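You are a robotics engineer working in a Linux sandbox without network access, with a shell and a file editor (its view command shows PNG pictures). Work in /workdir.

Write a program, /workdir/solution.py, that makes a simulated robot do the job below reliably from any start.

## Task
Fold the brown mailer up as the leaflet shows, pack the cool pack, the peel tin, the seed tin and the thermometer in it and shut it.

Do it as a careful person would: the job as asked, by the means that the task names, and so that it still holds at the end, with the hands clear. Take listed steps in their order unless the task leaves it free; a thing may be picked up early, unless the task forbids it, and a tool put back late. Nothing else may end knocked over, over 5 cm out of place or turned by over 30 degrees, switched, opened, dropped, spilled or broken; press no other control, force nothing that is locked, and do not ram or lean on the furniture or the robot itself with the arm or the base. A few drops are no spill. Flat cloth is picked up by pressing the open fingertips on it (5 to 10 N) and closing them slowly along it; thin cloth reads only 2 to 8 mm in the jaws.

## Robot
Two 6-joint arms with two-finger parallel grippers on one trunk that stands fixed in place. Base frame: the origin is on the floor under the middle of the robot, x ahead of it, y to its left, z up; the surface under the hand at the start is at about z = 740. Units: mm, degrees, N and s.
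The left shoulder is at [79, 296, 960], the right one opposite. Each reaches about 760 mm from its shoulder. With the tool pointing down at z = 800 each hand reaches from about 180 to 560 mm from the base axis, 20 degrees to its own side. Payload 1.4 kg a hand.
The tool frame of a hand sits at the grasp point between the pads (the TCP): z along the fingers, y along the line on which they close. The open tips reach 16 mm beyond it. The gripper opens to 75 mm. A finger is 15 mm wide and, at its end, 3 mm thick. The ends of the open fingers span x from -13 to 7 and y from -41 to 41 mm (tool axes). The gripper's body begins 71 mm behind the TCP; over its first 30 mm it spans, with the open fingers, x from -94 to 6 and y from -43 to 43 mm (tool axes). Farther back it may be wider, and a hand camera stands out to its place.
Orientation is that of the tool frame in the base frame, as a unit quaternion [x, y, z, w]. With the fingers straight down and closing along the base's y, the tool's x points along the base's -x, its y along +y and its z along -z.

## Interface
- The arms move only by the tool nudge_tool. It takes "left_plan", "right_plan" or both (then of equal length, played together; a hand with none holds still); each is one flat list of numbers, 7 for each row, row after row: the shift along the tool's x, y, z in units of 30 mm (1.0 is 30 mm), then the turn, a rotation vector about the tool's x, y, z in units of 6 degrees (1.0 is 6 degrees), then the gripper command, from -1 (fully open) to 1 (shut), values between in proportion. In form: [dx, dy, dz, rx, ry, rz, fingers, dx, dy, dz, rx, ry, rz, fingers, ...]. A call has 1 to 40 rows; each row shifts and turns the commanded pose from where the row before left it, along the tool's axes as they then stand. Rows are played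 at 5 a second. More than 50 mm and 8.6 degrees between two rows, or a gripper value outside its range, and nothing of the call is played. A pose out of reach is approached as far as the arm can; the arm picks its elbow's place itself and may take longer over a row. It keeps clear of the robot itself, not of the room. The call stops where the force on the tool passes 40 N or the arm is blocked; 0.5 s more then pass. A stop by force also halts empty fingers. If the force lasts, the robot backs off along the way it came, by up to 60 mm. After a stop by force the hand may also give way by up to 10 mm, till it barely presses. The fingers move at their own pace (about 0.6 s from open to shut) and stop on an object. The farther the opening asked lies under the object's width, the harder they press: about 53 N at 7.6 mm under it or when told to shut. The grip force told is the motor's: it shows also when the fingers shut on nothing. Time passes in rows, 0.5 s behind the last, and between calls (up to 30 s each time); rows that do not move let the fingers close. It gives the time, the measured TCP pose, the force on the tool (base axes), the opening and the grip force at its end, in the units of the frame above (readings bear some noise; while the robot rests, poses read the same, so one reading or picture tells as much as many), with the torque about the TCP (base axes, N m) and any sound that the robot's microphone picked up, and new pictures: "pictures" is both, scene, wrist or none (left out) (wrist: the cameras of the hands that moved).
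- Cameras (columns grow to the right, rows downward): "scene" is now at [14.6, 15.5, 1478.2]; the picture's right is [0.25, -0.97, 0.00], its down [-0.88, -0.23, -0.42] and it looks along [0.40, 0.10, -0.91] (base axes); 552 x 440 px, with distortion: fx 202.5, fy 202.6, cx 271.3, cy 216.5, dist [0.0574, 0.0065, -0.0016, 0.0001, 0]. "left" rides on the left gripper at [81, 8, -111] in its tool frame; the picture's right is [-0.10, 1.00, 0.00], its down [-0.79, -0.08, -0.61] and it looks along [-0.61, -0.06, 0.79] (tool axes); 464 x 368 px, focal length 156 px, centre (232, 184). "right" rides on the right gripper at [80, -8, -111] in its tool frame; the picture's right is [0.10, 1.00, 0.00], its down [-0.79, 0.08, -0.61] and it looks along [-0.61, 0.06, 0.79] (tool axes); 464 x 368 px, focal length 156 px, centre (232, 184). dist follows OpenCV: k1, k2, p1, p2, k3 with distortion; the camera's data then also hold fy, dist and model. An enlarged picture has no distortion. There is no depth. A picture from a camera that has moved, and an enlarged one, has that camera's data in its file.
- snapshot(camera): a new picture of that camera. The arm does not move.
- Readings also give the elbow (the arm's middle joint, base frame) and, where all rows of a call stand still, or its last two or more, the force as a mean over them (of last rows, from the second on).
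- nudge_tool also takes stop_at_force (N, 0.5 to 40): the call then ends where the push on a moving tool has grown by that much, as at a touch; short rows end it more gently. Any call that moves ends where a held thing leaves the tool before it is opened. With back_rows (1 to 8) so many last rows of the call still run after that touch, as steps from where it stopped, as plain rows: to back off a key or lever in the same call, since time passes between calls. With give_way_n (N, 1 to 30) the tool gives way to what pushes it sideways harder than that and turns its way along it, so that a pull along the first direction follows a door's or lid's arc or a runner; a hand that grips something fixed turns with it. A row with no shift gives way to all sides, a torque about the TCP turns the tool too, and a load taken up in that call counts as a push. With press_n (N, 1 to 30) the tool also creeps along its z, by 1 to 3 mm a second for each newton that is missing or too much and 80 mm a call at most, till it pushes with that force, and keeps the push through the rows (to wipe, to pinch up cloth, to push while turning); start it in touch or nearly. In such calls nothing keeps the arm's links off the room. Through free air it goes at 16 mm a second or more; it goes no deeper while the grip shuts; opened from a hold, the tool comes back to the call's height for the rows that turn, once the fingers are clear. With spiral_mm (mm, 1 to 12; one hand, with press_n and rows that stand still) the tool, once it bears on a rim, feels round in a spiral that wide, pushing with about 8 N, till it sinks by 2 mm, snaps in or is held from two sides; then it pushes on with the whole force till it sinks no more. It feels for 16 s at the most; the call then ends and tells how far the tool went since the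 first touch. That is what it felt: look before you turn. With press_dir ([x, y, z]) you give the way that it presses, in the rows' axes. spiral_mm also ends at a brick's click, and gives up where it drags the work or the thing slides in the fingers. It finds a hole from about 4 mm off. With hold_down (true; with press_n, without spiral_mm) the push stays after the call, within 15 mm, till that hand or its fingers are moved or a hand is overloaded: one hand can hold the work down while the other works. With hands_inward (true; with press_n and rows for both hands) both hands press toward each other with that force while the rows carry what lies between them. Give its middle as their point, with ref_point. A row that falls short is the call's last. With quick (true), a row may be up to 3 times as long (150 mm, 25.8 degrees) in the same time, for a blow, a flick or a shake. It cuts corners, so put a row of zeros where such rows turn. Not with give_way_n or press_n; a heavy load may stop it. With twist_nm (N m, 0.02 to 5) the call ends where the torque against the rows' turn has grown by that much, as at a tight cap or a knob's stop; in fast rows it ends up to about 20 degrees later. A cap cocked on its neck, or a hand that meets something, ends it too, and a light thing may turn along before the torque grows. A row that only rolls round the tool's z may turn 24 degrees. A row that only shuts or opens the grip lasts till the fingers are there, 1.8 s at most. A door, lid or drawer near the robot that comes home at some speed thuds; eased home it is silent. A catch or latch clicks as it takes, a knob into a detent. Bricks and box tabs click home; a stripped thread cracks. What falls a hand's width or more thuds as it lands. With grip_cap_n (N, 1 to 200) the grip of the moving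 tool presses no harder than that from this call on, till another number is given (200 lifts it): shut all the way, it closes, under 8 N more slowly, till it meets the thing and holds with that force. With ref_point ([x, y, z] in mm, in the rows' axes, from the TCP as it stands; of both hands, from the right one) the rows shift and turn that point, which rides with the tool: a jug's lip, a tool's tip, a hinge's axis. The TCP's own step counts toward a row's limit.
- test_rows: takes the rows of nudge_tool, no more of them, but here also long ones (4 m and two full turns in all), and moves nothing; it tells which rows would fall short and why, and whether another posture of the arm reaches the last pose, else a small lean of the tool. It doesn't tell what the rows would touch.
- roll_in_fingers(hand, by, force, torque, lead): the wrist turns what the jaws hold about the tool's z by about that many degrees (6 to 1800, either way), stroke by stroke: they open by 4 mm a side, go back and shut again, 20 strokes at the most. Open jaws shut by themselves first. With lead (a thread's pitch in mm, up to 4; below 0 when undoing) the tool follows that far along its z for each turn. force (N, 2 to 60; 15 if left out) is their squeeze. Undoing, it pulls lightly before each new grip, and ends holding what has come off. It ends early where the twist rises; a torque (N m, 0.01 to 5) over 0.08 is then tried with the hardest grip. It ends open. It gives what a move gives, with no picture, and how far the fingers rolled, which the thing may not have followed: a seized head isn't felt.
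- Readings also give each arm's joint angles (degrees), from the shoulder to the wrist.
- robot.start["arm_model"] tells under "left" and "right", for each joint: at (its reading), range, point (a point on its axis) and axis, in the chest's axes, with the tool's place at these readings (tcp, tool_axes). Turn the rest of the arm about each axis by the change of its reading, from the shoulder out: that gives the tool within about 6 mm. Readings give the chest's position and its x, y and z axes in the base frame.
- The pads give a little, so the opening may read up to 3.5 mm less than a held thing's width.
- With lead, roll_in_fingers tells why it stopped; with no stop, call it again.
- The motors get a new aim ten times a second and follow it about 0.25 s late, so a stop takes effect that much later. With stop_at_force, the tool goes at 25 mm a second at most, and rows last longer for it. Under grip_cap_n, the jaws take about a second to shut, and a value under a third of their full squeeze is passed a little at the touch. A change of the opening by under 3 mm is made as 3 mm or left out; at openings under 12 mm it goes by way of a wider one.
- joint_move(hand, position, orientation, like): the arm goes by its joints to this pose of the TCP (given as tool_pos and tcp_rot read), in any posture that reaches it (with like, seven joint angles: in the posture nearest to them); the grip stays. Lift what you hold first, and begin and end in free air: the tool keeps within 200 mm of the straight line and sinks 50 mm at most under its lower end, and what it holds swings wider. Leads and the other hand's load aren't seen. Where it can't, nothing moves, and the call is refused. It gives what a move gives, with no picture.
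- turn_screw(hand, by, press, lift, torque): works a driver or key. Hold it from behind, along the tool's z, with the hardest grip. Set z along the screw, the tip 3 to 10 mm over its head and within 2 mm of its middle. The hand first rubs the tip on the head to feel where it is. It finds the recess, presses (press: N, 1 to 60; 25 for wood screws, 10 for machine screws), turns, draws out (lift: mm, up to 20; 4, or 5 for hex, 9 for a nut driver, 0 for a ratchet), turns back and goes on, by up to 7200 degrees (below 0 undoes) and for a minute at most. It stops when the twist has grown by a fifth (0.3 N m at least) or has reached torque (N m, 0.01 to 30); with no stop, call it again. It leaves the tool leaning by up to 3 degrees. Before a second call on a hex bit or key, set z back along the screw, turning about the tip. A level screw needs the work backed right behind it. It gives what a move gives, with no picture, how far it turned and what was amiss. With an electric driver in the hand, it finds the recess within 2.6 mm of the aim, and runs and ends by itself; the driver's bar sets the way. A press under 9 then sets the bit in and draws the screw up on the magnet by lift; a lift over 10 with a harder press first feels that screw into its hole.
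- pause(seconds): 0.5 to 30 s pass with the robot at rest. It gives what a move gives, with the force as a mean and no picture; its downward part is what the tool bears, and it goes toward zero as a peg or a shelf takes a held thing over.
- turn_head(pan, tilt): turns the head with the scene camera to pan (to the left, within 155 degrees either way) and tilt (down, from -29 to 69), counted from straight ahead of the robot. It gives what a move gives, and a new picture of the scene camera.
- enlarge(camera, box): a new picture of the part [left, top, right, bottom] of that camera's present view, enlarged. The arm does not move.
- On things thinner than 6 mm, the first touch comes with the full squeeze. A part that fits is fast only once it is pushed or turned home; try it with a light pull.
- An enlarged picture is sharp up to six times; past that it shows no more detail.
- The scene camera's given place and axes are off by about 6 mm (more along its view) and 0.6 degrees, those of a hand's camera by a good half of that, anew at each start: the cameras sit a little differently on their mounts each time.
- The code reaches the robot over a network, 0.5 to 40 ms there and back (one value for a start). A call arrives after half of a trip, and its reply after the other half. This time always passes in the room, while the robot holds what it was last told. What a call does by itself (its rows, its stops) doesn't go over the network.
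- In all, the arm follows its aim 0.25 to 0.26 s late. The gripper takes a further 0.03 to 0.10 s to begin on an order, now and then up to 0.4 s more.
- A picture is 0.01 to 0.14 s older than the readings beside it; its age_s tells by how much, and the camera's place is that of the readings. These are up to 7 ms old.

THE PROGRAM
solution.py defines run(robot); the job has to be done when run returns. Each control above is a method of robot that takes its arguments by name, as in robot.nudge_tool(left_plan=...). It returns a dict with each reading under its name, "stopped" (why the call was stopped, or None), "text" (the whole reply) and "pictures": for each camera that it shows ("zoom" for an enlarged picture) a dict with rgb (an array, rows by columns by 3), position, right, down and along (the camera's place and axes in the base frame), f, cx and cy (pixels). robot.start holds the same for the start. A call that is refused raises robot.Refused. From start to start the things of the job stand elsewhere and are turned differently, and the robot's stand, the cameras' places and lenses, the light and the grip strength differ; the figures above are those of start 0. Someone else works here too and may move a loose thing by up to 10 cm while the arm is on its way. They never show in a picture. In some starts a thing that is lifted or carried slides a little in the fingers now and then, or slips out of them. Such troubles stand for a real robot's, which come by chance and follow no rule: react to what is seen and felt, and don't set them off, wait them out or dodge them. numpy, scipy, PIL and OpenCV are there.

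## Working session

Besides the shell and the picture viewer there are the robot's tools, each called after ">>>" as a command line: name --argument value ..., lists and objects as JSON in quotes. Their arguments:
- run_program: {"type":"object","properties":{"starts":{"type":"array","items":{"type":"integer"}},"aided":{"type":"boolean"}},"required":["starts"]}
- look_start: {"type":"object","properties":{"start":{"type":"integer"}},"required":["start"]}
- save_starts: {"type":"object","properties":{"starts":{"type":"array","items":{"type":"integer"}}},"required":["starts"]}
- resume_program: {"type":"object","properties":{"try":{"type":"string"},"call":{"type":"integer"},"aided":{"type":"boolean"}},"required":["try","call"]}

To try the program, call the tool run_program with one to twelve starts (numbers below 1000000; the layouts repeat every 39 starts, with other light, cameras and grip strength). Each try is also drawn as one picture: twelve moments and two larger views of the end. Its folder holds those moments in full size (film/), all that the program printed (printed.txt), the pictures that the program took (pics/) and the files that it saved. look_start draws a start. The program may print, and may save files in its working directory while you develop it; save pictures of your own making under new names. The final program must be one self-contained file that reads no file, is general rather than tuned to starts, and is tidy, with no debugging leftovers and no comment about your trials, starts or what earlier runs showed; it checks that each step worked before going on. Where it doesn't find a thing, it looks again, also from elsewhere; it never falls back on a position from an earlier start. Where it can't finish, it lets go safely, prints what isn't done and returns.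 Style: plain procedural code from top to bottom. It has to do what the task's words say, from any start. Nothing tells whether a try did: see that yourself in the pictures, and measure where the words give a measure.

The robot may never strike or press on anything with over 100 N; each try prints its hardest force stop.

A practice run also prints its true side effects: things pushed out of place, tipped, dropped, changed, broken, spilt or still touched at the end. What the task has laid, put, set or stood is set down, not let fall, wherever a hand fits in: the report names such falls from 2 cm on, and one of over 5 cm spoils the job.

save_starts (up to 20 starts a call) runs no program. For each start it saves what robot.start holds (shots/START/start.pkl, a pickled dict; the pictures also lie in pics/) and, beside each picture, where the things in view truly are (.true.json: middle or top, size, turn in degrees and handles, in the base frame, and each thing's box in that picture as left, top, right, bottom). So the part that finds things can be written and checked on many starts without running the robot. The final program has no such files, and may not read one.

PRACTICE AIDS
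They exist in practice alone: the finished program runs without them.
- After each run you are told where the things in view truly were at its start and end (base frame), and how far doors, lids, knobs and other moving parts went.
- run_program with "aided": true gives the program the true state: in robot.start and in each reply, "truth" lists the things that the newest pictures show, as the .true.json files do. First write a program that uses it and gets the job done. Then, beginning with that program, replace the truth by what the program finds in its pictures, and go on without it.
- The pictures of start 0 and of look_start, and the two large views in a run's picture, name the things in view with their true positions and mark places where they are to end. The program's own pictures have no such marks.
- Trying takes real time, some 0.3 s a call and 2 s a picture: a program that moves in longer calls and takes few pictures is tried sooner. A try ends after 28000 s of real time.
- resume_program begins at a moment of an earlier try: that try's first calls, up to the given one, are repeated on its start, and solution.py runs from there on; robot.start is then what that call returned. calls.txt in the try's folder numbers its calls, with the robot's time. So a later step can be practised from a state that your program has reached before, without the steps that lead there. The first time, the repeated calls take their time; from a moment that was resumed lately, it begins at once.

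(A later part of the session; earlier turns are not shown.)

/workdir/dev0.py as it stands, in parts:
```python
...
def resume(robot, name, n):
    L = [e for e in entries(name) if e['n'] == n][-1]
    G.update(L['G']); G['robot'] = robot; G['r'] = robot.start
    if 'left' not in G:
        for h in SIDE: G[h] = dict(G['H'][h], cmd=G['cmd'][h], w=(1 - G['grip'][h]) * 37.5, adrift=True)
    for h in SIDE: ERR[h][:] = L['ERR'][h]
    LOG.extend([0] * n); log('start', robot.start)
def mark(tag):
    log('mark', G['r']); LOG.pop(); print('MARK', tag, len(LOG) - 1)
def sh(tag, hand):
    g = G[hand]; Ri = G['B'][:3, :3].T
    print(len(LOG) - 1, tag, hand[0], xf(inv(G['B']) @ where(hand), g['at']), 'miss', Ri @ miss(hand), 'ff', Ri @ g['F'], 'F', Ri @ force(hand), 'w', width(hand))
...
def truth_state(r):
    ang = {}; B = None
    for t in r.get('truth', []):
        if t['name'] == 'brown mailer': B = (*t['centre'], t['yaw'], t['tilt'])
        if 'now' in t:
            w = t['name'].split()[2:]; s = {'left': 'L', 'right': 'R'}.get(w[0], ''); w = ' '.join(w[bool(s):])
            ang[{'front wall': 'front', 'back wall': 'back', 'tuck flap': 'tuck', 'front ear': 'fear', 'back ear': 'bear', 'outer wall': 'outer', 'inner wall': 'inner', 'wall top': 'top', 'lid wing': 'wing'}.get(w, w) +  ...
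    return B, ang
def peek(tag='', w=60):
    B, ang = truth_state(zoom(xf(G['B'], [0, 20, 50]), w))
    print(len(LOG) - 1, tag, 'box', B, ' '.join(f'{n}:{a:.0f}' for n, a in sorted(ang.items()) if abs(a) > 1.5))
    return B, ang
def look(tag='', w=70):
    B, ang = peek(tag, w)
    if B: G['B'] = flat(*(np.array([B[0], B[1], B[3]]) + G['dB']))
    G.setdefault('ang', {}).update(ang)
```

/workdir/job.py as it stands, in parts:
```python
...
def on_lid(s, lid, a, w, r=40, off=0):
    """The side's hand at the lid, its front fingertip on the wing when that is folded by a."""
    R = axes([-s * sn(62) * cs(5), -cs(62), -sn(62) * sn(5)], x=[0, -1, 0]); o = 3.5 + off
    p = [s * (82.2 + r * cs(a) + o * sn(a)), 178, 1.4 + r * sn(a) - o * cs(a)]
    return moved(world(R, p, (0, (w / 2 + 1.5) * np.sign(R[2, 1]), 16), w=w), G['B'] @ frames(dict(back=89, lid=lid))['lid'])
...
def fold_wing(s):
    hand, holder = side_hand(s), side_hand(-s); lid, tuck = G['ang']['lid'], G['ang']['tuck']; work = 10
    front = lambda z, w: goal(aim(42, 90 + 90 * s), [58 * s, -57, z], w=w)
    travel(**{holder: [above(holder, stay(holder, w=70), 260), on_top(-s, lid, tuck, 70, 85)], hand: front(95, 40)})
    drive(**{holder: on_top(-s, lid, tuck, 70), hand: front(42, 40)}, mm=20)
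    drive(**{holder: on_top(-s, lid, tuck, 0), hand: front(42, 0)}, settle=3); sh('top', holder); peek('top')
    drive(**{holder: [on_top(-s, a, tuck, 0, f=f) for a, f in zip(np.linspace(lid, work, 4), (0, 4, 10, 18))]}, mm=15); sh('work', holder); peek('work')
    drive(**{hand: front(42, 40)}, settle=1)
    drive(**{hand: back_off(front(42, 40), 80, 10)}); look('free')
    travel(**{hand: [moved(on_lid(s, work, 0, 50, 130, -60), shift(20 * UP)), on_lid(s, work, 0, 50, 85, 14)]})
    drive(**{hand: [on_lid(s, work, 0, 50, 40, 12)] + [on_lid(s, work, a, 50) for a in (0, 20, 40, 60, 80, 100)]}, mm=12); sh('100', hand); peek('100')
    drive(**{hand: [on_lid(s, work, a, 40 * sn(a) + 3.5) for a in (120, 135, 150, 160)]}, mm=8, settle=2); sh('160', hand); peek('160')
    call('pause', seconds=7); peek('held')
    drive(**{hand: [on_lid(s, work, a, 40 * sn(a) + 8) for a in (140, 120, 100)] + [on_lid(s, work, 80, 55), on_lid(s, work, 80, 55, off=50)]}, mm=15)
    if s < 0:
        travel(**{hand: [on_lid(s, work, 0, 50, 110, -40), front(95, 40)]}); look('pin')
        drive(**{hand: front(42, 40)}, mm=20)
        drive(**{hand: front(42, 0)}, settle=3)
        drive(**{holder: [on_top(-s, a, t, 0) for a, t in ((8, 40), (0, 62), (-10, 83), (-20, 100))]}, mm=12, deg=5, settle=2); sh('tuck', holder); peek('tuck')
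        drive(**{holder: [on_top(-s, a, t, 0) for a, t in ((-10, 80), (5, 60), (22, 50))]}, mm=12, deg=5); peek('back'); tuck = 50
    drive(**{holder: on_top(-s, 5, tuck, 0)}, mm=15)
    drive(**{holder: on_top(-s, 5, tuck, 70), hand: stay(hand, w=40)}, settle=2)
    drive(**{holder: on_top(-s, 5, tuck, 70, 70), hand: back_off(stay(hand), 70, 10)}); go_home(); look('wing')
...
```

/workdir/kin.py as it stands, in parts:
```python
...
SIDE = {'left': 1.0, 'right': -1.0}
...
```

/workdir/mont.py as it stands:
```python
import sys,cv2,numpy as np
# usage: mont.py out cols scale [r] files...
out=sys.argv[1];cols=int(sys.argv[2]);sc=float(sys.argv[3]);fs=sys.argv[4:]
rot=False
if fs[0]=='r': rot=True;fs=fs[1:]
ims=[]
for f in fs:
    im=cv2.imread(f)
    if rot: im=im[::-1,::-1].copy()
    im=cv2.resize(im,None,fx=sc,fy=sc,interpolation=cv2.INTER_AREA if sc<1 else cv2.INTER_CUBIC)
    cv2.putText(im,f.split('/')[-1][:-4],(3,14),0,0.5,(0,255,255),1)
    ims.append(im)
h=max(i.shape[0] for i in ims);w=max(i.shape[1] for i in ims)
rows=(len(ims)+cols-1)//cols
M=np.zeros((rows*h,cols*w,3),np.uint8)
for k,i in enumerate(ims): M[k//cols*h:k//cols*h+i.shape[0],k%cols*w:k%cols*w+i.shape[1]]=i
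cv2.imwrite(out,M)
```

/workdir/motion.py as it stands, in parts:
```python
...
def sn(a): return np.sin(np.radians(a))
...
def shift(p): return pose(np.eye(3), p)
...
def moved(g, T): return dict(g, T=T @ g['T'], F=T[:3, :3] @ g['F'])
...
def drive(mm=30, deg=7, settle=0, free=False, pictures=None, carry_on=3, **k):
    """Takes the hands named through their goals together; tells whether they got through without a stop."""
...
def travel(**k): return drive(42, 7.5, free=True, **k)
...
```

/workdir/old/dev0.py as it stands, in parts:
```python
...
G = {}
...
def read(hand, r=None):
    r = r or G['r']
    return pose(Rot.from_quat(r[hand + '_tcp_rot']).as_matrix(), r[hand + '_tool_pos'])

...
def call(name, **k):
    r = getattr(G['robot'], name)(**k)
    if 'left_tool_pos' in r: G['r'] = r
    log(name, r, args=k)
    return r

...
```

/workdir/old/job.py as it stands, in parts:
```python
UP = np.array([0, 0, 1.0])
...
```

```bash
cd /workdir; cat dev0.py vis0.py cal0.py geo.py e9.py mk.sh dry.py
```

```text
import pickle, time, cv2, glob
np.set_printoptions(precision=1, suppress=True, linewidth=160)
LOG = []
def strip(b):
    if isinstance(b, dict): return {x: strip(y) for x, y in b.items() if x != 'rgb' and not callable(y)}
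    return b
def log(kind, r, **k):
    d = {a: b for a, b in r.items() if a not in ('pictures', 'arm_model')}
    d['pics'] = strip(r.get('pictures', {})); d['kind'] = kind; d.update(k); d['n'] = len(LOG)
    d['G'] = strip({a: b for a, b in G.items() if a not in ('robot', 'r')}); d['ERR'] = ERR
    for c, p in r.get('pictures', {}).items(): cv2.imwrite(f'L{len(LOG):03d}_{c}.png', p['rgb'][..., ::-1])
    if r.get('stopped'): print('STOPPED', len(LOG), r['stopped'][:90])
    if kind == 'nudge_tool':
        for l in r['text'].split('\n'):
            if not l.startswith(('time', 'left_', 'right_', 'chest', 'head', 'left joints', 'right joints', 'stops so far', 'stopped in')): print('   NOTE', len(LOG), l[:200])
    LOG.append(0); pickle.dump(d, open('log.pkl', 'ab'))
def entries(name):
    f = open(glob.glob(f'/workdir/runs/{name}*/log.pkl')[0], 'rb'); out = []
    while True:
        try: e = pickle.load(f)
        except EOFError: return out
        out += e if isinstance(e, list) else [e]
def resume(robot, name, n):
    L = [e for e in entries(name) if e['n'] == n][-1]
    G.update(L['G']); G['robot'] = robot; G['r'] = robot.start
    if 'left' not in G:
        for h in SIDE: G[h] = dict(G['H'][h], cmd=G['cmd'][h], w=(1 - G['grip'][h]) * 37.5, adrift=True)
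    for h in SIDE: ERR[h][:] = L['ERR'][h]
    LOG.extend([0] * n); log('start', robot.start)
def mark(tag):
    log('mark', G['r']); LOG.pop(); print('MARK', tag, len(LOG) - 1)
def sh(tag, hand):
    g = G[hand]; Ri = G['B'][:3, :3].T
    print(len(LOG) - 1, tag, hand[0], xf(inv(G['B']) @ where(hand), g['at']), 'miss', Ri @ miss(hand), 'ff', Ri @ g['F'], 'F', Ri @ force(hand), 'w', width(hand))
def zoom(X, w=60):
    p = G['scene']
    d = np.array(X) - p['position']; q = np.array([d @ p['right'], d @ p['down']]) / (d @ p['along']) * p['f'] + [p['cx'], p['cy']]
    return call('enlarge', camera='scene', box=[q[0] - w, q[1] - w * .797, q[0] + w, q[1] + w * .797])
def hzoom(hand, point=(0, 0, 16), w=40):
    q = project({'f': 156.5, 'cx': 232, 'cy': 184}, mount(hand), np.array(point, float))[0]
    return call('enlarge', camera=hand, box=[q[0] - w, q[1] - w * .793, q[0] + w, q[1] + w * .793])
def truth_state(r):
    ang = {}; B = None
    for t in r.get('truth', []):
        if t['name'] == 'brown mailer': B = (*t['centre'], t['yaw'], t['tilt'])
        if 'now' in t:
            w = t['name'].split()[2:]; s = {'left': 'L', 'right': 'R'}.get(w[0], ''); w = ' '.join(w[bool(s):])
            ang[{'front wall': 'front', 'back wall': 'back', 'tuck flap': 'tuck', 'front ear': 'fear', 'back ear': 'bear', 'outer wall': 'outer', 'inner wall': 'inner', 'wall top': 'top', 'lid wing': 'wing'}.get(w, w) + s] = t['now']
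    return B, ang
def peek(tag='', w=60):
    B, ang = truth_state(zoom(xf(G['B'], [0, 20, 50]), w))
    print(len(LOG) - 1, tag, 'box', B, ' '.join(f'{n}:{a:.0f}' for n, a in sorted(ang.items()) if abs(a) > 1.5))
    return B, ang
def look(tag='', w=70):
    B, ang = peek(tag, w)
    if B: G['B'] = flat(*(np.array([B[0], B[1], B[3]]) + G['dB']))
    G.setdefault('ang', {}).update(ang)
import cv2
from scipy.ndimage import map_coordinates, gaussian_filter
THICK = 2.8
HALF = [(0, -104), (5.2, -105.4), (9.1, -109.2), (10.5, -114.5), (90, -114.5), (90, -112.3), (117, -110.5), (141.7, -96.3), (141.7, -63.3), (138, -60), (92, -60), (92, -57.7),
        (151.3, -57.7), (151.3, -54.5), (213.5, -51), (213.5, 51), (151.3, 54.5), (151.3, 57.7), (92, 57.7), (92, 60), (138, 60), (141.7, 63.3), (141.7, 96.3), (117, 110.5), (90, 112.3), (90, 114.4),
        (82.2, 114.4), (82.2, 117.5), (93, 120), (104, 126.5), (117, 141), (131, 163.5), (131, 200.5), (82.2, 217.5), (82.2, 224), (77.2, 224), (77.2, 254.5), (75.5, 263), (70.8, 270), (63.6, 274.8), (55.2, 276.5), (0, 276.5)]
OUTLINE = np.array(HALF + [(-u, v) for u, v in HALF[-2:0:-1]], float)
def samples(poly, step=4.0, least=7):
    P = []; N = []
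    for a, b in zip(poly, np.roll(poly, -1, 0)):
        L = np.linalg.norm(b - a)
        if L < least or (abs(a[1] - b[1]) < .1 and 57 < abs(a[1]) < 61): continue
        n = max(1, int(L / step)); t = (b - a) / L
        for i in range(n):
            P.append(a + (b - a) * (i + .5) / n); N.append([t[1], -t[0]])
    return np.array(P), np.array(N)
EP, EN = samples(OUTLINE)
def cam_pose(p):
    R = np.array([p['right'], p['down'], p['along']], float).T
    return pose(Rot.from_matrix(R).as_matrix(), p['position'])
def project(p, C, X):
    d = (X - C[:3, 3]) @ C[:3, :3]
    z = np.maximum(d[..., 2:], 1.0)
    return d[..., :2] / z * p['f'] + [p['cx'] - .5, p['cy'] - .5], d[..., 2]
def twist(x):
    return pose(Rot.from_rotvec(x[3:6]).as_matrix(), x[:3])
def fit_flat(p, C, k=None, ranges=(24, 16, 10, 6, 4, 3, 3)):
    """C: camera pose in the blank's frame (z=0 table)."""
    im = p['rgb'].astype(float)
    s = im.sum(2) + 1
    ratio = (im[..., 0] - im[..., 2]) / s
    if k is None: k = 1.22
    ch = gaussian_filter(im[..., 0] - k * im[..., 2], .6)
    X = np.c_[EP, np.full(len(EP), THICK)]; Xn = X + np.c_[EN, np.zeros(len(EP))] * .5
    for rg in ranges:
        q, z = project(p, C, X); q2, _ = project(p, C, Xn + 0)
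        Xt = X + np.c_[-EN[:, 1], EN[:, 0], np.zeros(len(EP))] * .5
        t = project(p, C, Xt)[0] - q; n = np.c_[t[:, 1], -t[:, 0]]; n /= np.linalg.norm(n, axis=1)[:, None] + 1e-9
        n *= np.sign(((q2 - q) * n).sum(1))[:, None]
        ok = (z > 20) & (q[:, 0] > 3) & (q[:, 1] > 3) & (q[:, 0] < im.shape[1] - 4) & (q[:, 1] < im.shape[0] - 4)
        d = np.arange(-rg - 3, rg + 3.01, .5)
        Q = q[:, None] + n[:, None] * d[None, :, None]
        c = map_coordinates(ch, [Q[..., 1], Q[..., 0]], order=1, mode='nearest')
        lum = map_coordinates(s, [Q[..., 1], Q[..., 0]], order=1, mode='nearest')
        g = c[:, 4:-8] - c[:, 8:-4]
        g = g * (lum[:, 12:] > .45 * lum[:, :-12])
        j = g[:, 1:-1].argmax(1) + 1; i = np.arange(len(j))
        a, b, e = g[i, j - 1], g[i, j], g[i, j + 1]
        off = d[6:-6][j] + .5 * np.clip(.5 * (a - e) / np.minimum(a - 2 * b + e, -1e-6), -1, 1)
        ok &= b > 14
        J = np.stack([((project(p, C @ twist(np.eye(6)[m] * h), X)[0] - q) * n).sum(1) / h for m, h in enumerate([.1] * 3 + [1e-3] * 3)], 1)
        x = np.zeros(6)
        for it in range(8):
            r = off - J @ x; sc = max(.35, rg / 3 / (1 + it))
            w = ok / (1 + (r / sc) ** 2) ** 2
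            H = J.T @ (J * w[:, None]) + np.diag([1e-2] * 3 + [200] * 3) * rg / 10
            x = np.linalg.solve(H, J.T @ (w * off))
        C = C @ twist(x)
    r = off - J @ x; good = ok & (abs(r) < 1)
    return C, good, r, np.linalg.inv(H)
from scipy.optimize import least_squares
TABLE = 740.0
MOUNT = {'left': pose(Rot.from_rotvec([-.496, -.5476, 1.6018]).as_matrix(), [80.45, 7.72, -111.41]),
         'right': pose(Rot.from_rotvec([-.5337, -.4833, 1.4155]).as_matrix(), [80.48, -7.76, -110.64])}
TIPS = np.array([[6, -39, 15.5], [6, 39, 15.5]])
SAG = np.array([0, .02, .13, .55, .7, 1.0])
SPREAD = np.array([1, 1, 1, 2, 2, 2, 3, 3, 3, .35, .35, .35, 1e-3, .04, .1, .3, .4, .5])
ERR = {h: np.zeros(18) for h in SIDE}

def weight_torques(hand, q):
    T, P, A = fk(hand, q, True)
    C = np.array([P[0], (P[1] + P[2]) / 2, (P[2] + P[3]) / 2, P[4], P[5], T[:3, 3] - 100 * T[:3, 2] - 35 * T[:3, 0]])
    m = np.array([0, 1.4, 1.0, .45, .4, .7]) * 9.8e-3
    return np.array([np.cross(m[j:] @ (C[j:] - P[j]), [0, 0, -1]) @ A[j] for j in range(6)])

def joint_error(hand, q, e=None, tau=None):
    e = ERR[hand] if e is None else e
    return e[:6] + (SAG + e[12:18]) * (weight_torques(hand, q) if tau is None else tau)

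def mount(hand, e=None):
    e = ERR[hand] if e is None else e
    return MOUNT[hand] @ twist(np.r_[e[6:9], np.radians(e[9:12])])

def to_true(hand, T):
    q = ik(hand, T)[0]
    return fk(hand, q + joint_error(hand, q))

def to_read(hand, T):
    q = ik(hand, T)[0]
    return fk(hand, q - joint_error(hand, q)) @ np.linalg.inv(fk(hand, q)) @ T

def flat(x, y, yaw):
    return pose(rot([0, 0, 1], yaw), [x, y, TABLE])

def find_tip(p, guess):
    im = cv2.GaussianBlur(p['rgb'].astype(np.float32).mean(2), (0, 0), .8)
    mag = p['f'] / 156.5; w = int(11 * mag)
    x0, y0 = np.round(guess).astype(int); xa, ya = max(x0 - w, 0), max(y0 - w, 0)
    sub = im[ya:y0 + w + 1, xa:x0 + w + 1]
    lo, hi = np.percentile(sub, 4), np.median(sub[:w // 2])
    if hi < lo + 25: return None
    lab = cv2.connectedComponents((sub < (lo + hi) / 2).astype('u1'))[1]
    ids = [i for i in np.unique(lab[-1]) if i]
    if not ids: return None
    ys, xs = np.nonzero(lab == max(ids, key=lambda i: (lab == i).sum()))
    if ys.min() == 0: return None
    return np.array([xa + xs[ys < ys.min() + 2 * mag].mean(), ya + ys.min() - .5])

def solve_cal(views, tips, blank):
    """views: (hand, q, C, info); tips: (hand, p, px)."""
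    taus = [weight_torques(v[0], v[1]) for v in views]
    def res(x):
        e = {'left': x[3:21] * SPREAD, 'right': x[21:39] * SPREAD}; B = flat(*(blank + x[:3] * [12, 12, 2])); out = [x]
        for (h, q, C, W), tau in zip(views, taus):
            E = np.linalg.inv(B @ C) @ fk(h, q + joint_error(h, q, e[h], tau)) @ mount(h, e[h])
            out.append(W @ np.r_[E[:3, 3], Rot.from_matrix(E[:3, :3]).as_rotvec()])
        for h, p, px in tips:
            out.append((project(p, mount(h, e[h]), TIPS)[0] - px).ravel() / (p['f'] / 156.5 * .35))
        return np.concatenate(out)
    s = least_squares(res, np.zeros(39), loss='soft_l1', f_scale=2.5)
    ERR['left'][:] = s.x[3:21] * SPREAD; ERR['right'][:] = s.x[21:39] * SPREAD
    return blank + s.x[:3] * [12, 12, 2], s

def view_weight(cov):
    return np.linalg.inv(np.linalg.cholesky(cov * .6 + np.diag([.5] * 3 + [np.radians(.08)] * 3) ** 2))
from scipy.spatial import ConvexHull
def mirror(P): return [(-u, v) for u, v in P][::-1]
def flipv(P): return [(u, -v) for u, v in P][::-1]
EAR = [(90, 60), (138, 60), (141.7, 63.3), (141.7, 96.3), (117, 110.5), (90, 112.3)]
WING = [(82.2, 117.5), (93, 120), (104, 126.5), (117, 141), (131, 163.5), (131, 200.5), (82.2, 217.5)]
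TUCK = [(77.2, 224), (77.2, 254.5), (75.5, 263), (70.8, 270), (63.6, 274.8), (55.2, 276.5)]
def rect(u0, u1, v0, v1): return [(u0, v0), (u1, v0), (u1, v1), (u0, v1)]
# name: parent, point on the crease, way out from it, outline in the flat blank
PANELS = {'base': (None, None, None, rect(-93.2, 93.2, -56.5, 56.5)),
          'front': ('base', (0, -56.5), (0, -1), rect(-90, 90, -114.5, -56.5)),
          'back': ('base', (0, 56.5), (0, 1), rect(-90, 90, 56.5, 114.4)),
          'lid': ('back', (0, 114.4), (0, 1), rect(-82.2, 82.2, 114.4, 224)),
          'tuck': ('lid', (0, 224), (0, 1), TUCK + mirror(TUCK))}
for s, n in ((1, 'R'), (-1, 'L')):
    m = (lambda P: P) if s > 0 else mirror
    PANELS['fear' + n] = ('front', (90 * s, 0), (s, 0), m(flipv(EAR)))
    PANELS['bear' + n] = ('back', (90 * s, 0), (s, 0), m(EAR))
    PANELS['outer' + n] = ('base', (93.2 * s, 0), (s, 0), m(rect(93.2, 151.3, -57.7, 57.7)))
    PANELS['top' + n] = ('outer' + n, (151.3 * s, 0), (s, 0), m(rect(151.3, 158.1, -54.5, 54.5)))
    PANELS['inner' + n] = ('top' + n, (158.1 * s, 0), (s, 0), m([(158.1, -54.2), (213.5, -51), (213.5, 51), (158.1, 54.2)]))
    PANELS['wing' + n] = ('lid', (82.2 * s, 0), (s, 0), m(WING))
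def frames(ang):
    F = {'base': np.eye(4)}
    for n, (par, c, d, _) in PANELS.items():
        if par:
            R = rot([d[1], -d[0], 0], ang.get(n, 0)); c = np.array([*c, 1.4])
            F[n] = F[par] @ pose(R, c - R @ c)
    return F
class Hull:
    def __init__(s, V, step=6):
        s.V = np.array(V, float); h = ConvexHull(s.V); s.E = np.unique(h.equations.round(6), axis=0); s.tri = h.simplices
        ed = set()
        for i, t in enumerate(h.simplices):
            for k in range(3):
                if abs(h.equations[i, :3] @ h.equations[h.neighbors[i, k], :3]) < .9999: ed.add(tuple(sorted(np.delete(t, k))))
        s.edges = list(ed); s.N = h.equations[:, :3]
        s.P = np.concatenate([np.linspace(s.V[a], s.V[b], 2 + int(np.linalg.norm(s.V[a] - s.V[b]) / step)) for a, b in ed])
    def dist(s, X): return (X @ s.E[:, :3].T + s.E[:, 3]).max(1)
def block(x0, x1, y0, y1, z0, z1): return [(x, y, z) for x in (x0, x1) for y in (y0, y1) for z in (z0, z1)]
def drum(c, ax, r, a, b, n=10):
    ax = np.array(ax, float); ax /= np.linalg.norm(ax); e = np.cross(ax, [.3, .5, .81]); e /= np.linalg.norm(e); f = np.cross(ax, e)
    return [np.array(c) + ax * t + r * (e * np.cos(k * 2 * np.pi / n) + f * np.sin(k * 2 * np.pi / n)) for t in (a, b) for k in range(n)]
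FSEC = [(16, -6, 3), (0, -15, 5.5), (-20, -38, 10), (-33, -50, 16), (-56, -92, 28)]
FING = [[Hull([(x, s * y, z) for z, x0, t in FSEC[i:i + 2] for x in (x0, 6.5) for y in (0, t)], 4) for i in range(4)] for s in (-1, 1)]
BODY = [Hull(block(-94, 6, -43, 43, -101, -56)), Hull(drum((-44, 0, 0), (0, 0, 1), 32, -200, -101)), Hull(block(67, 97, -22, 22, -130, -96)), Hull(block(0, 70, -8, 8, -128, -108))]
PH = {n: Hull([(u, v, z) for u, v in p[3] for z in (0, 2.8)], 4) for n, p in PANELS.items()}
def hand_parts(T, w):
    out = [(f'fing{i}', h, T @ pose(np.eye(3), [0, s * w / 2, 0])) for s, hs in zip((-1, 1), FING) for i, h in enumerate(hs)]
    return out + [(n, h, T) for n, h in zip(('body', 'motor', 'cam', 'rod'), BODY)]
def arm_parts(hand, T):
    q = ik(hand, T)[0]; _, P, A = fk(hand, q, True); out = []
    a5 = (P[4] - P[5]) / 39.5; up = P[3] - P[5]; up /= np.linalg.norm(up)
    for n, a, b, r in (('upper', P[1], P[2], 42), ('fore', P[2], P[3], 36)):
        out.append((n, Hull(drum(a, b - a, r, -r * .8, np.linalg.norm(b - a) + r * .5, 8), 15), np.eye(4)))
    out.append(('j4', Hull(drum(P[3], A[3], 33, -38, 38, 10), 12), np.eye(4)))
    out.append(('j5', Hull(drum(P[5], a5, 31, 30, 92, 10), 12), np.eye(4)))
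    out.append(('link', Hull(drum(P[3], A[3], 30, -35, 35, 8) + drum(P[5], a5, 30, 30, 42, 8), 12), np.eye(4)))
    return out
def box_parts(B, ang): return [(n, PH[n], B @ F) for n, F in frames(ang).items()]
def clearance(A, B):
    out = {}
    for n, h, T in A:
        for m, g, S in B:
            D = np.linalg.inv(S) @ T
            d = min(g.dist(xf(D, h.P)).min(), h.dist(xf(np.linalg.inv(D), g.P)).min())
            out[n, m] = min(d, out.get((n, m), 1e9))
    return out
def closest(A, B, k=3, lim=1e9):
    c = sorted(clearance(A, B).items(), key=lambda t: t[1])[:k]
    return ' '.join(f'{a}/{b}:{d:.0f}' for (a, b), d in c if d < lim)
def render(groups, B, views=((0, 89.9), (0, 5), (90, 5), (40, 30)), size=420, scale=.85, centre=(0, 20, 70)):
    ims = []; Bi = np.linalg.inv(B)
    for az, el in views:
        R = (rot([0, 0, 1], az) @ rot([1, 0, 0], 90 - el)); im = np.full((size, size, 3), 255, 'u1'); zb = np.full((size, size), -1e9)
        for parts, col in groups:
            for n, h, T in parts:
                V = (xf(Bi @ T, h.V) - centre) @ R; N = h.N @ (Bi @ T)[:3, :3].T @ R
                Q = np.c_[size / 2 + V[:, 0] * scale, size / 2 - V[:, 1] * scale]
                for t, nn in zip(h.tri, N):
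                    if nn[2] < .02: continue
                    m = np.zeros((size, size), 'u1'); cv2.fillConvexPoly(m, np.round(Q[t] * 16).astype('i4'), 1, shift=4); ys, xs = np.nonzero(m)
                    z = np.clip(V[t[0], 2] - (nn[0] * (xs - Q[t[0], 0]) - nn[1] * (ys - Q[t[0], 1])) / scale / nn[2], V[t, 2].min(), V[t, 2].max()); ok = z > zb[ys, xs]
                    zb[ys[ok], xs[ok]] = z[ok]; im[ys[ok], xs[ok]] = np.array(col) * (.65 + .35 * (nn @ [.4, .5, .77]))
        ims.append(im)
    return np.hstack(ims)
def mind(A, B): return min(clearance(A, B).values())
def run(robot):
    resume(robot,'060',352);look();G['ang'].update(lid=10,tuck=17)
    fold_wing(-1);mark('wings');G['ang'].update(lid=10,tuck=50)
    shut();go_home();look()
#!/bin/bash
cd /workdir; cat kin.py motion.py dev0.py vis0.py cal0.py geo.py job.py "$@" > solution.py; python3 dry.py 2>&1 | tail -${N:-14}
import sys,os,glob,pickle,re,io,contextlib
src=open('/workdir/solution.py').read(); os.chdir('/workdir/tmp'); S={}; exec(src.replace("pickle.dump(d, open('log.pkl', 'ab'))","pass"),S)
import numpy as np
Rot=S['Rot']; G=S['G']
m=re.search(r"resume\(robot, ?'(\d+)', ?(\d+)\)",src.split('def run(')[-1])
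if not m: sys.exit()
LL=[e for e in S['entries'](m[1]) if 0<=e['n']<=int(m[2])]
L=[e for e in LL if 'left_tool_pos' in e][-1]; g=LL[-1]['G']
class R:
    class Refused(Exception): pass
    def __init__(s):
        s.start=s.r={k:v for k,v in L.items() if k not in('G','ERR','cmd','pics','kind','n','args','truth')}; s.T={h:(g[h]['cmd'] if h in g else g['cmd'][h]).copy() for h in S['SIDE']}; s.n=int(m[2]); s.r['pictures']={}
    def out(s):
        s.n+=1; s.r=dict(s.r,stopped=None,text='time')
        for h,T in s.T.items():
            T=S['to_read'](h,G[h]['T']); s.r[h+'_tool_pos']=T[:3,3].tolist(); s.r[h+'_tcp_rot']=Rot.from_matrix(T[:3,:3]).as_quat().tolist(); s.r[h+'_contact_force']=-G[h]['F']*1.35
        return s.r
    def nudge_tool(s,**k):
        s.r=dict(s.r); worst={}; n=max(len(k.get(h+'_plan',[])) for h in s.T)//7; near=(99,)
        for i in range(n):
            for h in s.T:
                if h+'_plan' not in k: continue
                r=np.array(k[h+'_plan'][7*i:7*i+7])
                if np.linalg.norm(r[:3])*30>50 or np.linalg.norm(r[3:6])*6>8.6: print('!! row too long',s.n+1,r,file=sys.stderr)
                s.T[h]=s.T[h]@S['pose'](Rot.from_rotvec(np.radians(r[3:6]*6)).as_matrix(),r[:3]*30); s.r[h+'_grip_width']=(1-r[6])*37.5 if k.get('grip_cap_n',200)>100 and not (r[6]==1 and s.r[h+'_grip_width']==55) else 55
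                mg=S['room'](h,s.T[h])
                if mg<worst.get(h,(2,))[0]: worst[h]=(round(mg),S['ik'](h,s.T[h])[0].round().tolist())
            if i%3==0 or i==n-1:
                P={h:S['hand_parts'](S['to_true'](h,s.T[h]),s.r[h+'_grip_width']) for h in s.T}
                if np.linalg.norm(s.T['left'][:3,3]-s.T['right'][:3,3])<330:
                    c=S['clearance'](*[P[h]+S['arm_parts'](h,s.T[h])[1:] for h in P]); a=min(c,key=c.get); near=min(near,(round(c[a]),a,i))
                for h in P:
                    if h+'_plan' in k:
                        c=S['clearance']((P[h] if G.get('free') else P[h][8:])+S['arm_parts'](h,s.T[h])[1:],S['box_parts'](G['B'],G.get('ang',{}))); a=min(c,key=c.get)
                        if c[a]<worst.get(h+'box',(6,))[0]: worst[h+'box']=(round(c[a]),a,i)
                    z=min((S['xf'](T,hh.V)[:,2].min()-740,nm) for nm,hh,T in P[h] if nm[:4]!='fing')
                    if z[0]<5 and h+'_plan' in k: worst[h+'low']=(round(z[0]),z[1])
        if near[0]<10: worst['hands']=near
        if worst: print('!!',s.n+1,worst,file=sys.stderr)
        return s.out()
    def __getattr__(s,a): return lambda **k: s.out()
S['DRY']=True
o=io.StringIO()
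with contextlib.redirect_stdout(o if len(sys.argv)<2 else sys.stdout): r=R(); S['run'](r)
print('dry run ok, calls',r.n)
```

```bash
cd /workdir; ls runs/063_start24 | head -60; python3 mont.py tmp/m.png 3 0.75 runs/063_start24/L359_zoom.png runs/063_start24/L365_zoom.png runs/063_start24/L367_zoom.png runs/063_start24/L372_zoom.png runs/063_start24/L376_zoom.png runs/063_start24/L383_zoom.png; sed -n 1,60p runs/060_start24/printed.txt; cat runs/062_start24/printed.txt | head -40
```

```text
L352_zoom.png
L353_zoom.png
L357_zoom.png
L359_zoom.png
L362_zoom.png
L365_zoom.png
L367_zoom.png
L369_zoom.png
L372_zoom.png
L376_zoom.png
L378_zoom.png
L383_zoom.png
L386_zoom.png
L388_zoom.png
L390_zoom.png
L392_zoom.png
L394_zoom.png
L396_zoom.png
L398_zoom.png
L400_zoom.png
L403_zoom.png
L406_zoom.png
L410_zoom.png
calls.txt
film
film.png
log.pkl
pics
printed.txt
solution.py
330  box (395.0, 17.0, 741.0, -89.0, 0) front:89 innerL:100 innerR:99 lid:-25 outerL:90 outerR:90 topL:79 topR:80
333 top l [-18.1 107.3 175.3] miss [ 0.1  0.5 -1.7] ff [0. 0. 0.] F [-2.  -7.8 -0.3] w 2.1
334 top box (394.0, 17.0, 741.0, -89.0, 0) back:89 front:90 innerL:100 innerR:99 lid:-26 outerR:90 topR:80 tuck:19
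335 work l [-21.6  16.4 175.5] miss [ 3.6 -4.2  0.2] ff [ -0.    5.9 -17. ] F [ 2.5 -1.3 10.2] w 2.1
336 work box (394.0, 17.0, 741.0, -88.0, 0) back:91 front:90 innerR:99 lid:13 outerR:90 topL:79 topR:80 tuck:26
339 free box (394.0, 17.0, 741.0, -88.0, 0) front:90 innerL:100 innerR:99 lid:13 outerR:90 topL:79 topR:80 tuck:26
341 100 r [ 80.2  -4.2 103.8] miss [-1.5  3.2  2.6] ff [0. 0. 0.] F [ 3.3 -3.5  1.8] w 49.7
342 100 box (394.0, 17.0, 742.0, -89.0, 0) back:90 front:90 innerR:99 lid:14 outerR:90 topL:79 topR:80 tuck:25 wingR:99
343 160 r [ 52.3  30.8 111. ] miss [ -6.5 -10.    2.9] ff [0. 0. 0.] F [ 5.4 -2.9  1.7] w 17.4
344 160 box (403.0, 23.0, 743.0, -87.0, 1) back:90 front:90 innerR:99 lid:21 outerR:90 topL:79 topR:80 tuck:20 wingR:157
346 held box (403.0, 23.0, 742.0, -88.0, 1) back:90 fearR:90 innerR:99 lid:20 outerR:90 topL:79 topR:80 tuck:20 wingR:157
352 wing box (406.0, 18.0, 741.0, -87.0, 0) front:90 innerL:100 innerR:99 outerL:90 outerR:90 topL:79 topR:80 tuck:17 wingR:91
MARK wingR 352
355 top r [ 16.6  26.7 180.3] miss [ 1.4 -0.6 -0.1] ff [0. 0. 0.] F [0.6 0.7 3.1] w 2.1
356 top box (405.0, 19.0, 741.0, -86.0, 0) back:90 front:90 innerL:100 lid:10 outerL:90 topL:79 topR:80 tuck:20 wingR:91
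357 work r [ 20.3  13.7 173.7] miss [-2.3 -1.3  2.2] ff [ -0.    5.9 -17. ] F [-2.8  0.8  7.5] w 2.1
358 work box (405.0, 19.0, 742.0, -86.0, 0) back:90 front:90 innerL:100 lid:17 outerL:90 topL:79 topR:80 tuck:21 wingR:91
361 free box (405.0, 19.0, 741.0, -87.0, 0) front:90 innerL:100 innerR:99 lid:17 outerL:90 topL:79 topR:80 tuck:21 wingR:91
363 100 l [-80.9  -0.3 104.3] miss [ 2.2 -0.7  2.1] ff [0. 0. 0.] F [-2.4  0.1  1.7] w 50.4
364 100 box (406.0, 18.0, 741.0, -87.0, 0) back:89 front:90 innerL:94 lid:20 outerL:90 topL:86 topR:80 tuck:18 wingL:96 wingR:91
365 160 l [-48.1  23.8 111.3] miss [ 2.3 -3.   2.6] ff [0. 0. 0.] F [-3.6 -4.1  1.5] w 17.2
366 160 box (406.0, 18.0, 742.0, -86.0, 0) back:90 front:90 innerL:94 lid:20 outerL:90 topL:86 topR:80 tuck:18 wingL:161 wingR:91
368 held box (406.0, 18.0, 742.0, -86.0, 0) back:90 front:90 innerL:94 lid:20 outerL:90 topL:86 topR:80 tuck:18 wingL:161 wingR:91
374 wing box (408.0, 18.0, 741.0, -87.0, 0) front:90 innerL:94 innerR:99 outerL:90 outerR:90 topL:86 topR:80 tuck:17 wingL:96 wingR:91
MARK wings 374
353  box (406.0, 18.0, 741.0, -87.0, 0) front:90 innerL:100 innerR:99 outerL:90 outerR:90 topL:79 topR:80 tuck:17 wingR:91
356 top r [ 17.6  33.2 181.4] miss [0.4 0.1 0.5] ff [0. 0. 0.] F [ 1.6 -1.7 -0.2] w 2.1
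357 top box (405.0, 18.0, 742.0, -87.0, 0) back:90 front:90 innerL:100 lid:8 outerL:90 topL:79 topR:80 tuck:18 wingR:91
358 work r [ 20.6  13.7 173.8] miss [-2.6 -1.3  2.1] ff [ -0.    5.9 -17. ] F [-0.1  0.3  9.9] w 2.1
359 work box (405.0, 18.0, 742.0, -87.0, 0) back:90 front:90 innerL:100 lid:17 outerL:90 topL:79 topR:80 tuck:20 wingR:91
362 free box (405.0, 18.0, 741.0, -87.0, 0) back:90 front:90 innerL:100 lid:17 outerL:90 topL:79 topR:80 tuck:21 wingR:91
364 100 l [-80.6  -1.  103.8] miss [ 1.9 -0.   2.6] ff [0. 0. 0.] F [-3.2 -1.3  3.1] w 50.4
365 100 box (405.0, 18.0, 742.0, -87.0, 0) back:89 front:90 innerL:95 lid:19 outerL:90 topL:84 topR:80 tuck:20 wingL:97 wingR:91
366 160 l [-49.7  26.9 111. ] miss [ 3.9 -6.2  2.9] ff [0. 0. 0.] F [-4.2 -4.1  0.7] w 17.4
367 160 box (408.0, 16.0, 742.0, -87.0, 0) back:89 fearL:90 innerL:95 lid:20 outerL:90 topL:84 topR:80 tuck:18 wingL:160 wingR:91
369 held box (408.0, 16.0, 742.0, -87.0, 0) back:89 front:90 innerL:95 lid:20 outerL:90 topL:84 topR:80 tuck:18 wingL:160 wingR:91
372 tuck r [ 20.5  68.4 130.4] miss [-2.5 12.7 34.3] ff [  0.   -5.  -13.1] F [ 2.1 -3.3  7. ] w 2.1
373 tuck box (448.0, 18.0, 794.0, -86.0, 70) back:90 front:91 innerL:95 innerR:99 lid:86 outerR:90 topR:80 tuck:55 wingL:95 wingR:91
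375 back box (416.0, 16.0, 764.0, -86.0, 23) back:90 front:91 innerR:99 lid:69 outerR:90 topL:84 topR:80 tuck:19 wingL:95 wingR:91
380 wing box (437.0, 20.0, 741.0, -86.0, 0) front:91 innerL:95 innerR:99 outerL:90 outerR:90 topL:84 topR:80 tuck:23 wingL:95 wingR:91
MARK wings 380
383 on box (437.0, 20.0, 741.0, -86.0, 0) back:90 front:91 innerL:95 innerR:99 lid:37 topL:84 topR:80 tuck:23 wingL:95 wingR:91
384 (15, 70, 10, 3, 0, 25) r [  1.8  -3.4 166.8] miss [-1.8  3.7  3.4] ff [ 0.   0.7 -2.9] F [-5.3  8.8  0.9] w 56.2
385  box (437.0, 20.0, 741.0, -86.0, 0) back:90 front:91 innerL:95 innerR:99 lid:37 topL:84 topR:80 tuck:23 wingL:95 wingR:91
386 (25, 90, 10, 5, 0, 14) r [  3.4 -15.9 144.5] miss [-3.4 -0.   3.6] ff [-0.   2.  -4.6] F [-2.9  8.   0.5] w 49.1
387  box (437.0, 20.0, 741.0, -86.0, 0) back:90 front:91 innerR:99 lid:43 outerR:90 topL:84 topR:80 tuck:23 wingL:95 wingR:91
388 (30, 116, 10, 4) r [  1.  -13.5 129.7] miss [-1.  -1.   0.9] ff [ 0.   1.9 -3.5] F [-0.7  0.8 -0.1] w 31.2
389  box (437.0, 20.0, 741.0, -86.0, 0) back:90 front:91 innerL:95 innerR:99 lid:48 topL:84 topR:80 tuck:23 wingL:95 wingR:91
390 (55, 116, 25, 2) r [  1.9 -39.8  93.6] miss [-1.9  1.9 -0.2] ff [-0.   1.6 -1.2] F [-3.   5.7 -0.9] w 34.1
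391  box (437.0, 20.0, 741.0, -86.0, 0) back:91 front:91 innerL:95 innerR:99 lid:72 topL:84 topR:80 tuck:23 wingL:95 wingR:91
392 (70, 116, 33, 2) r [  1.2 -44.5  68.9] miss [-1.2  1.  -1.4] ff [ 0.   1.9 -0.7] F [ 0.3 -1.2  4.8] w 36.9
393  box (437.0, 20.0, 741.0, -86.0, 0) back:91 front:91 innerL:95 innerR:99 lid:86 topL:84 topR:80 tuck:23 wingL:95 wingR:91
394 let r [ -3.7 -61.2  68.2] miss [ 3.7 -4.2 -2.5] ff [0. 0. 0.] F [ 2.8 -4.7  0.8] w 62.9
395  box (436.0, 20.0, 741.0, -86.0, 0) back:91 front:91 innerL:95 innerR:99 lid:85 topL:84 topR:80 tuck:23 wingL:95 wingR:91
397 up box (437.0, 20.0, 741.0, -86.0, 0) back:91 front:91 innerL:95 innerR:99 lid:58 topL:84 topR:80 tuck:23 wingL:95 wingR:91
399 down r [  3.  -35.3  60.4] miss [-3.   5.3  0.6] ff [  0.   0. -14.] F [-1.6  0.1 20.7] w 0.0
400  box (444.0, 19.0, 741.0, -85.0, 0) back:91 front:90 innerL:95 innerR:99 lid:88 topL:84 topR:80 tuck:13 wingL:95 wingR:91
403 shut box (444.0, 19.0, 741.0, -85.0, 0) back:91 front:91 innerL:95 innerR:99 lid:54 topL:84 topR:80 tuck:19 wingL:95 wingR:91
405  box (444.0, 19.0, 741.0, -85.0, 0) front:91 innerL:95 innerR:99 outerL:90 outerR:90 topL:84 topR:80 tuck:19 wingL:95 wingR:91
```

View /workdir/tmp/m.png

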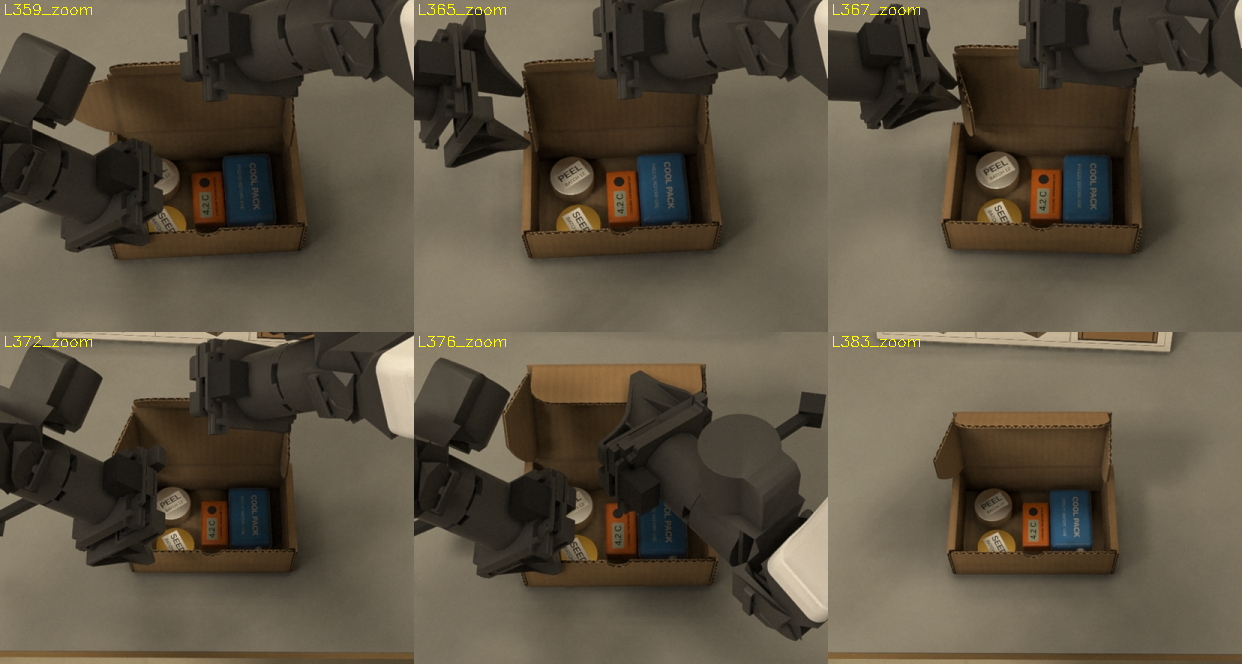

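```bash
cd /workdir; python3 - <<'E'
s=open('job.py').read()
s=s.replace("""    travel(**{hand: [moved(on_lid(s, work, 0, 50, 130, -60), shift(20 * UP)), on_lid(s, work, 0, 50, 85, 14)]})
    drive(**{hand: [on_lid(s, work, 0, 50, 40, 12)] + [on_lid(s, work, a, 50) for a in (0, 20, 40, 60, 80, 100)]}, mm=12); sh('100', hand); peek('100')
    drive(**{hand: [on_lid(s, work, a, 40 * sn(a) + 3.5) for a in (120, 135, 150, 160)]}, mm=8, settle=2); sh('160', hand); peek('160')
""","""    work = G['ang']['lid']
    travel(**{hand: [moved(on_lid(s, work, 0, 50, 130, -60), shift(20 * UP)), on_lid(s, work, 0, 50, 85, 14)]})
    drive(**{hand: [on_lid(s, work, 0, 50, 40, 12)] + [on_lid(s, work, a, 50 + a / 7) for a in (0, 20, 40, 60, 80, 100, 115)]}, mm=12); sh('100', hand); peek('100')
    drive(**{hand: [on_lid(s, work, a, 40 * sn(a) + 3.5) for a in (120, 135, 150, 160)]}, mm=8, settle=2); sh('160', hand); peek('160')
""").replace("tuck = G['ang']['lid'], G['ang']['tuck']; work = 10","tuck = G['ang']['lid'], G['ang']['tuck']; work = 13")
open('job.py','w').write(s)
s=open('dev0.py').read()
s=s.replace("""    G.setdefault('ang', {}).update(ang)""","""    G.setdefault('ang', {}).update(ang)
def look2(tag=''):
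    look(tag)
    for h in SIDE:
        B, ang = truth_state(call('snapshot', camera=h)); G['ang'].update(ang); print('   ', h, ang)""")
open('dev0.py','w').write(s)
E
cat > e9.py <<'E'
def run(robot):
    resume(robot,'060',352);look();G['ang'].update(lid=10,tuck=17)
    fold_wing(-1);look2();mark('wings')
E
N=40 ./mk.sh e9.py
```

```text
!! 366 {'leftbox': (0, ('body', 'wingL'), 6)}
!! 370 {'leftbox': (4, ('body', 'wingL'), 0)}
!! 375 {'rightbox': (-10, ('body', 'tuck'), 13)}
!! 377 {'rightbox': (-8, ('body', 'tuck'), 0)}
dry run ok, calls 386
```

>>> resume_program --try "060_start24" --call 352 --aided true

```text
start 24: the program ran to its end; ended at 638 s after 34 calls; force stops 0; side effects: none; picture: runs/064_start24/film.png
truly, at the start (base frame, mm): brown mailer middle [415.0, -8.0, 741.0], turned -72.0 degrees; cool pack middle [483.0, 480.0, 749.0], turned -146.0 degrees; brown mailer inside top [419.0, -6.0, 743.0], turned -72.0 degrees; peel tin middle [507.0, 230.0, 749.0], turned -20.0 degrees; seed tin middle [605.0, -152.0, 749.0], turned -138.0 degrees; thermometer middle [508.0, -346.0, 748.0], turned -20.0 degrees; brown mailer right front ear middle [372.0, -143.0, 741.0], turned to -0.0 degrees (shut 90.0, open 0.0); brown mailer left inner wall middle [357.0, 170.0, 741.0], turned to 0.0 degrees (shut 90.0, open 0.0); brown mailer right inner wall middle [474.0, -185.0, 741.0], turned to 0.0 degrees (shut 90.0, open 0.0); brown mailer right wall top middle [464.0, -155.0, 741.0], turned to 0.0 degrees (shut 90.0, open 0.0); brown mailer left wall top middle [367.0, 139.0, 741.0], turned to 0.0 degrees (shut 90.0, open 0.0); brown mailer right outer wall middle [454.0, -124.0, 741.0], turned to -0.0 degrees (shut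 90.0, open 0.0)
truly, at the end (base frame, mm): brown mailer middle [410.0, 20.0, 741.0], turned -86.0 degrees; cool pack middle [420.0, -25.0, 752.0], turned -175.0 degrees; brown mailer inside top [414.0, 20.0, 743.0], turned -86.0 degrees; peel tin middle [431.0, 71.0, 752.0], turned -51.0 degrees; seed tin middle [376.0, 61.0, 752.0], turned -147.0 degrees; thermometer middle [410.0, 17.0, 751.0], turned 5.0 degrees; brown mailer left wall top middle [404.0, 110.0, 800.0], turned to 79.0 degrees (shut 90.0, open 0.0); brown mailer left lid wing middle [435.0, 102.0, 854.0], turned to 95.3 degrees (shut 90.0, open 0.0); brown mailer left outer wall middle [403.0, 113.0, 771.0], turned to 89.6 degrees (shut 90.0, open 0.0); brown mailer left inner wall middle [404.0, 106.0, 772.0], turned to 100.1 degrees (shut 90.0, open 0.0); brown mailer right wall top middle [417.0, -70.0, 800.0], turned to 80.2 degrees (shut 90.0, open 0.0); brown mailer right lid wing middle [447.0, -59.0, 854.0], turned to 91.3 degrees (shut 90.0, open 0.0); brown mailer right outer wall middle [417.0, -73.0, 771.0], turned to 89.6 degrees (shut 90.0, open 0.0); brown mailer right inner wall middle [416.0, -66.0, 772.0], turned to 99.0 degrees (shut 90.0, open 0.0); brown mailer tuck flap middle [438.0, 22.0, 924.0], turned to 48.7 degrees (shut 90.0, open 0.0); brown mailer front wall middle [354.0, 16.0, 770.0], turned to 90.3 degrees (shut 90.0, open 0.0)
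truly, parts that move: brown mailer right front ear turns from 90 (shut) to 0 (open) degrees: -0 at the start, -0 to -0 on the way, -0 at the end; brown mailer left inner wall turns from 90 (shut) to 0 (open) degrees: 0 at the start, 0 to 100.1 on the way, 100.1 at the end; brown mailer right inner wall turns from 90 (shut) to 0 (open) degrees: 0 at the start, 0 to 99 on the way, 99 at the end; brown mailer right wall top turns from 90 (shut) to 0 (open) degrees: 0 at the start, 0 to 80.3 on the way, 80.2 at the end; brown mailer left wall top turns from 90 (shut) to 0 (open) degrees: 0 at the start, 0 to 79.2 on the way, 79 at the end; brown mailer right outer wall turns from 90 (shut) to 0 (open) degrees: -0 at the start, -0 to 89.6 on the way, 89.6 at the end; brown mailer left lid wing turns from 90 (shut) to 0 (open) degrees: 0.4 at the start, 0.4 to 160.7 on the way, 95.3 at the end; brown mailer left outer wall turns from 90 (shut) to 0 (open) degrees: 89.6 at the start, 89.6 to 89.6 on the way, 89.6 at the end
353  box (406.0, 18.0, 741.0, -87.0, 0) front:90 innerL:100 innerR:99 outerL:90 outerR:90 topL:79 topR:80 tuck:17 wingR:91
356 top r [ 17.5  33.4 181.8] miss [ 0.5 -0.   0.1] ff [0. 0. 0.] F [ 0.4 -1.1  1.4] w 2.1
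357 top box (404.0, 18.0, 742.0, -87.0, 0) back:90 front:90 innerL:100 lid:7 outerL:90 topL:79 topR:80 tuck:19 wingR:91
358 work r [ 20.1  29.3 177.7] miss [-2.1 -2.4  2.8] ff [  0.    3.7 -17.6] F [-1.   0.8 12.8] w 2.1
359 work box (404.0, 18.0, 742.0, -87.0, 0) back:90 front:90 innerL:100 lid:9 outerL:90 topL:79 topR:80 tuck:22 wingR:91
362 free box (405.0, 18.0, 742.0, -87.0, 0) back:90 front:90 innerL:100 lid:9 outerL:90 topL:79 topR:80 tuck:22 wingR:91
364 100 l [-69.9   9.1 113.3] miss [1.4 2.6 4. ] ff [0. 0. 0.] F [-2.4 -5.4  1.6] w 67.1
365 100 box (405.0, 18.0, 742.0, -87.0, 0) back:90 front:90 innerL:100 lid:9 outerL:90 topL:79 topR:80 tuck:22 wingL:113 wingR:91
366 160 l [-49.7  34.2 115.8] miss [ 3.9 -1.9  4.3] ff [0. 0. 0.] F [-5.6 -6.1 -0.1] w 16.9
367 160 box (406.0, 18.0, 742.0, -87.0, 0) back:90 front:90 innerL:100 lid:9 outerL:90 topL:79 topR:80 tuck:22 wingL:161 wingR:91
369 held box (406.0, 18.0, 742.0, -87.0, 0) back:90 front:90 innerL:100 lid:9 outerL:90 topL:79 topR:80 tuck:22 wingL:161 wingR:91
372 pin box (406.0, 18.0, 741.0, -87.0, 0) back:90 front:90 innerL:100 lid:9 outerL:90 topL:79 topR:80 tuck:22 wingL:95 wingR:91
375 tuck r [ 19.   80.6 166.7] miss [-1.   0.5 -2. ] ff [0. 0. 0.] F [ 3.5 -4.6  5.7] w 2.1
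376 tuck box (408.0, 19.0, 742.0, -87.0, 0) back:88 front:89 innerL:100 lid:-17 outerL:90 topL:79 topR:80 tuck:98 wingL:95 wingR:91
378 back box (411.0, 21.0, 742.0, -86.0, 1) back:91 front:90 innerL:100 lid:21 outerL:90 topL:79 topR:80 tuck:48 wingL:95 wingR:91
383 wing box (410.0, 20.0, 741.0, -86.0, 0) front:90 innerL:100 innerR:99 outerL:90 outerR:90 topL:79 topR:80 tuck:49 wingL:95 wingR:91
384  box (410.0, 20.0, 741.0, -86.0, 0) front:90 innerL:100 innerR:99 outerL:90 outerR:90 topL:79 topR:80 tuck:49 wingL:95 wingR:91
    left {'topL': 79.0, 'wingL': 95.3, 'outerL': 89.6, 'innerL': 100.1, 'topR': 80.2, 'wingR': 91.3, 'outerR': 89.6, 'innerR': 99.0, 'tuck': 48.7, 'front': 90.3}
    right {'topL': 79.0, 'wingL': 95.3, 'outerL': 89.6, 'innerL': 100.1, 'topR': 80.2, 'wingR': 91.3, 'outerR': 89.6, 'innerR': 99.0, 'tuck': 48.7, 'front': 90.3}
MARK wings 386
```

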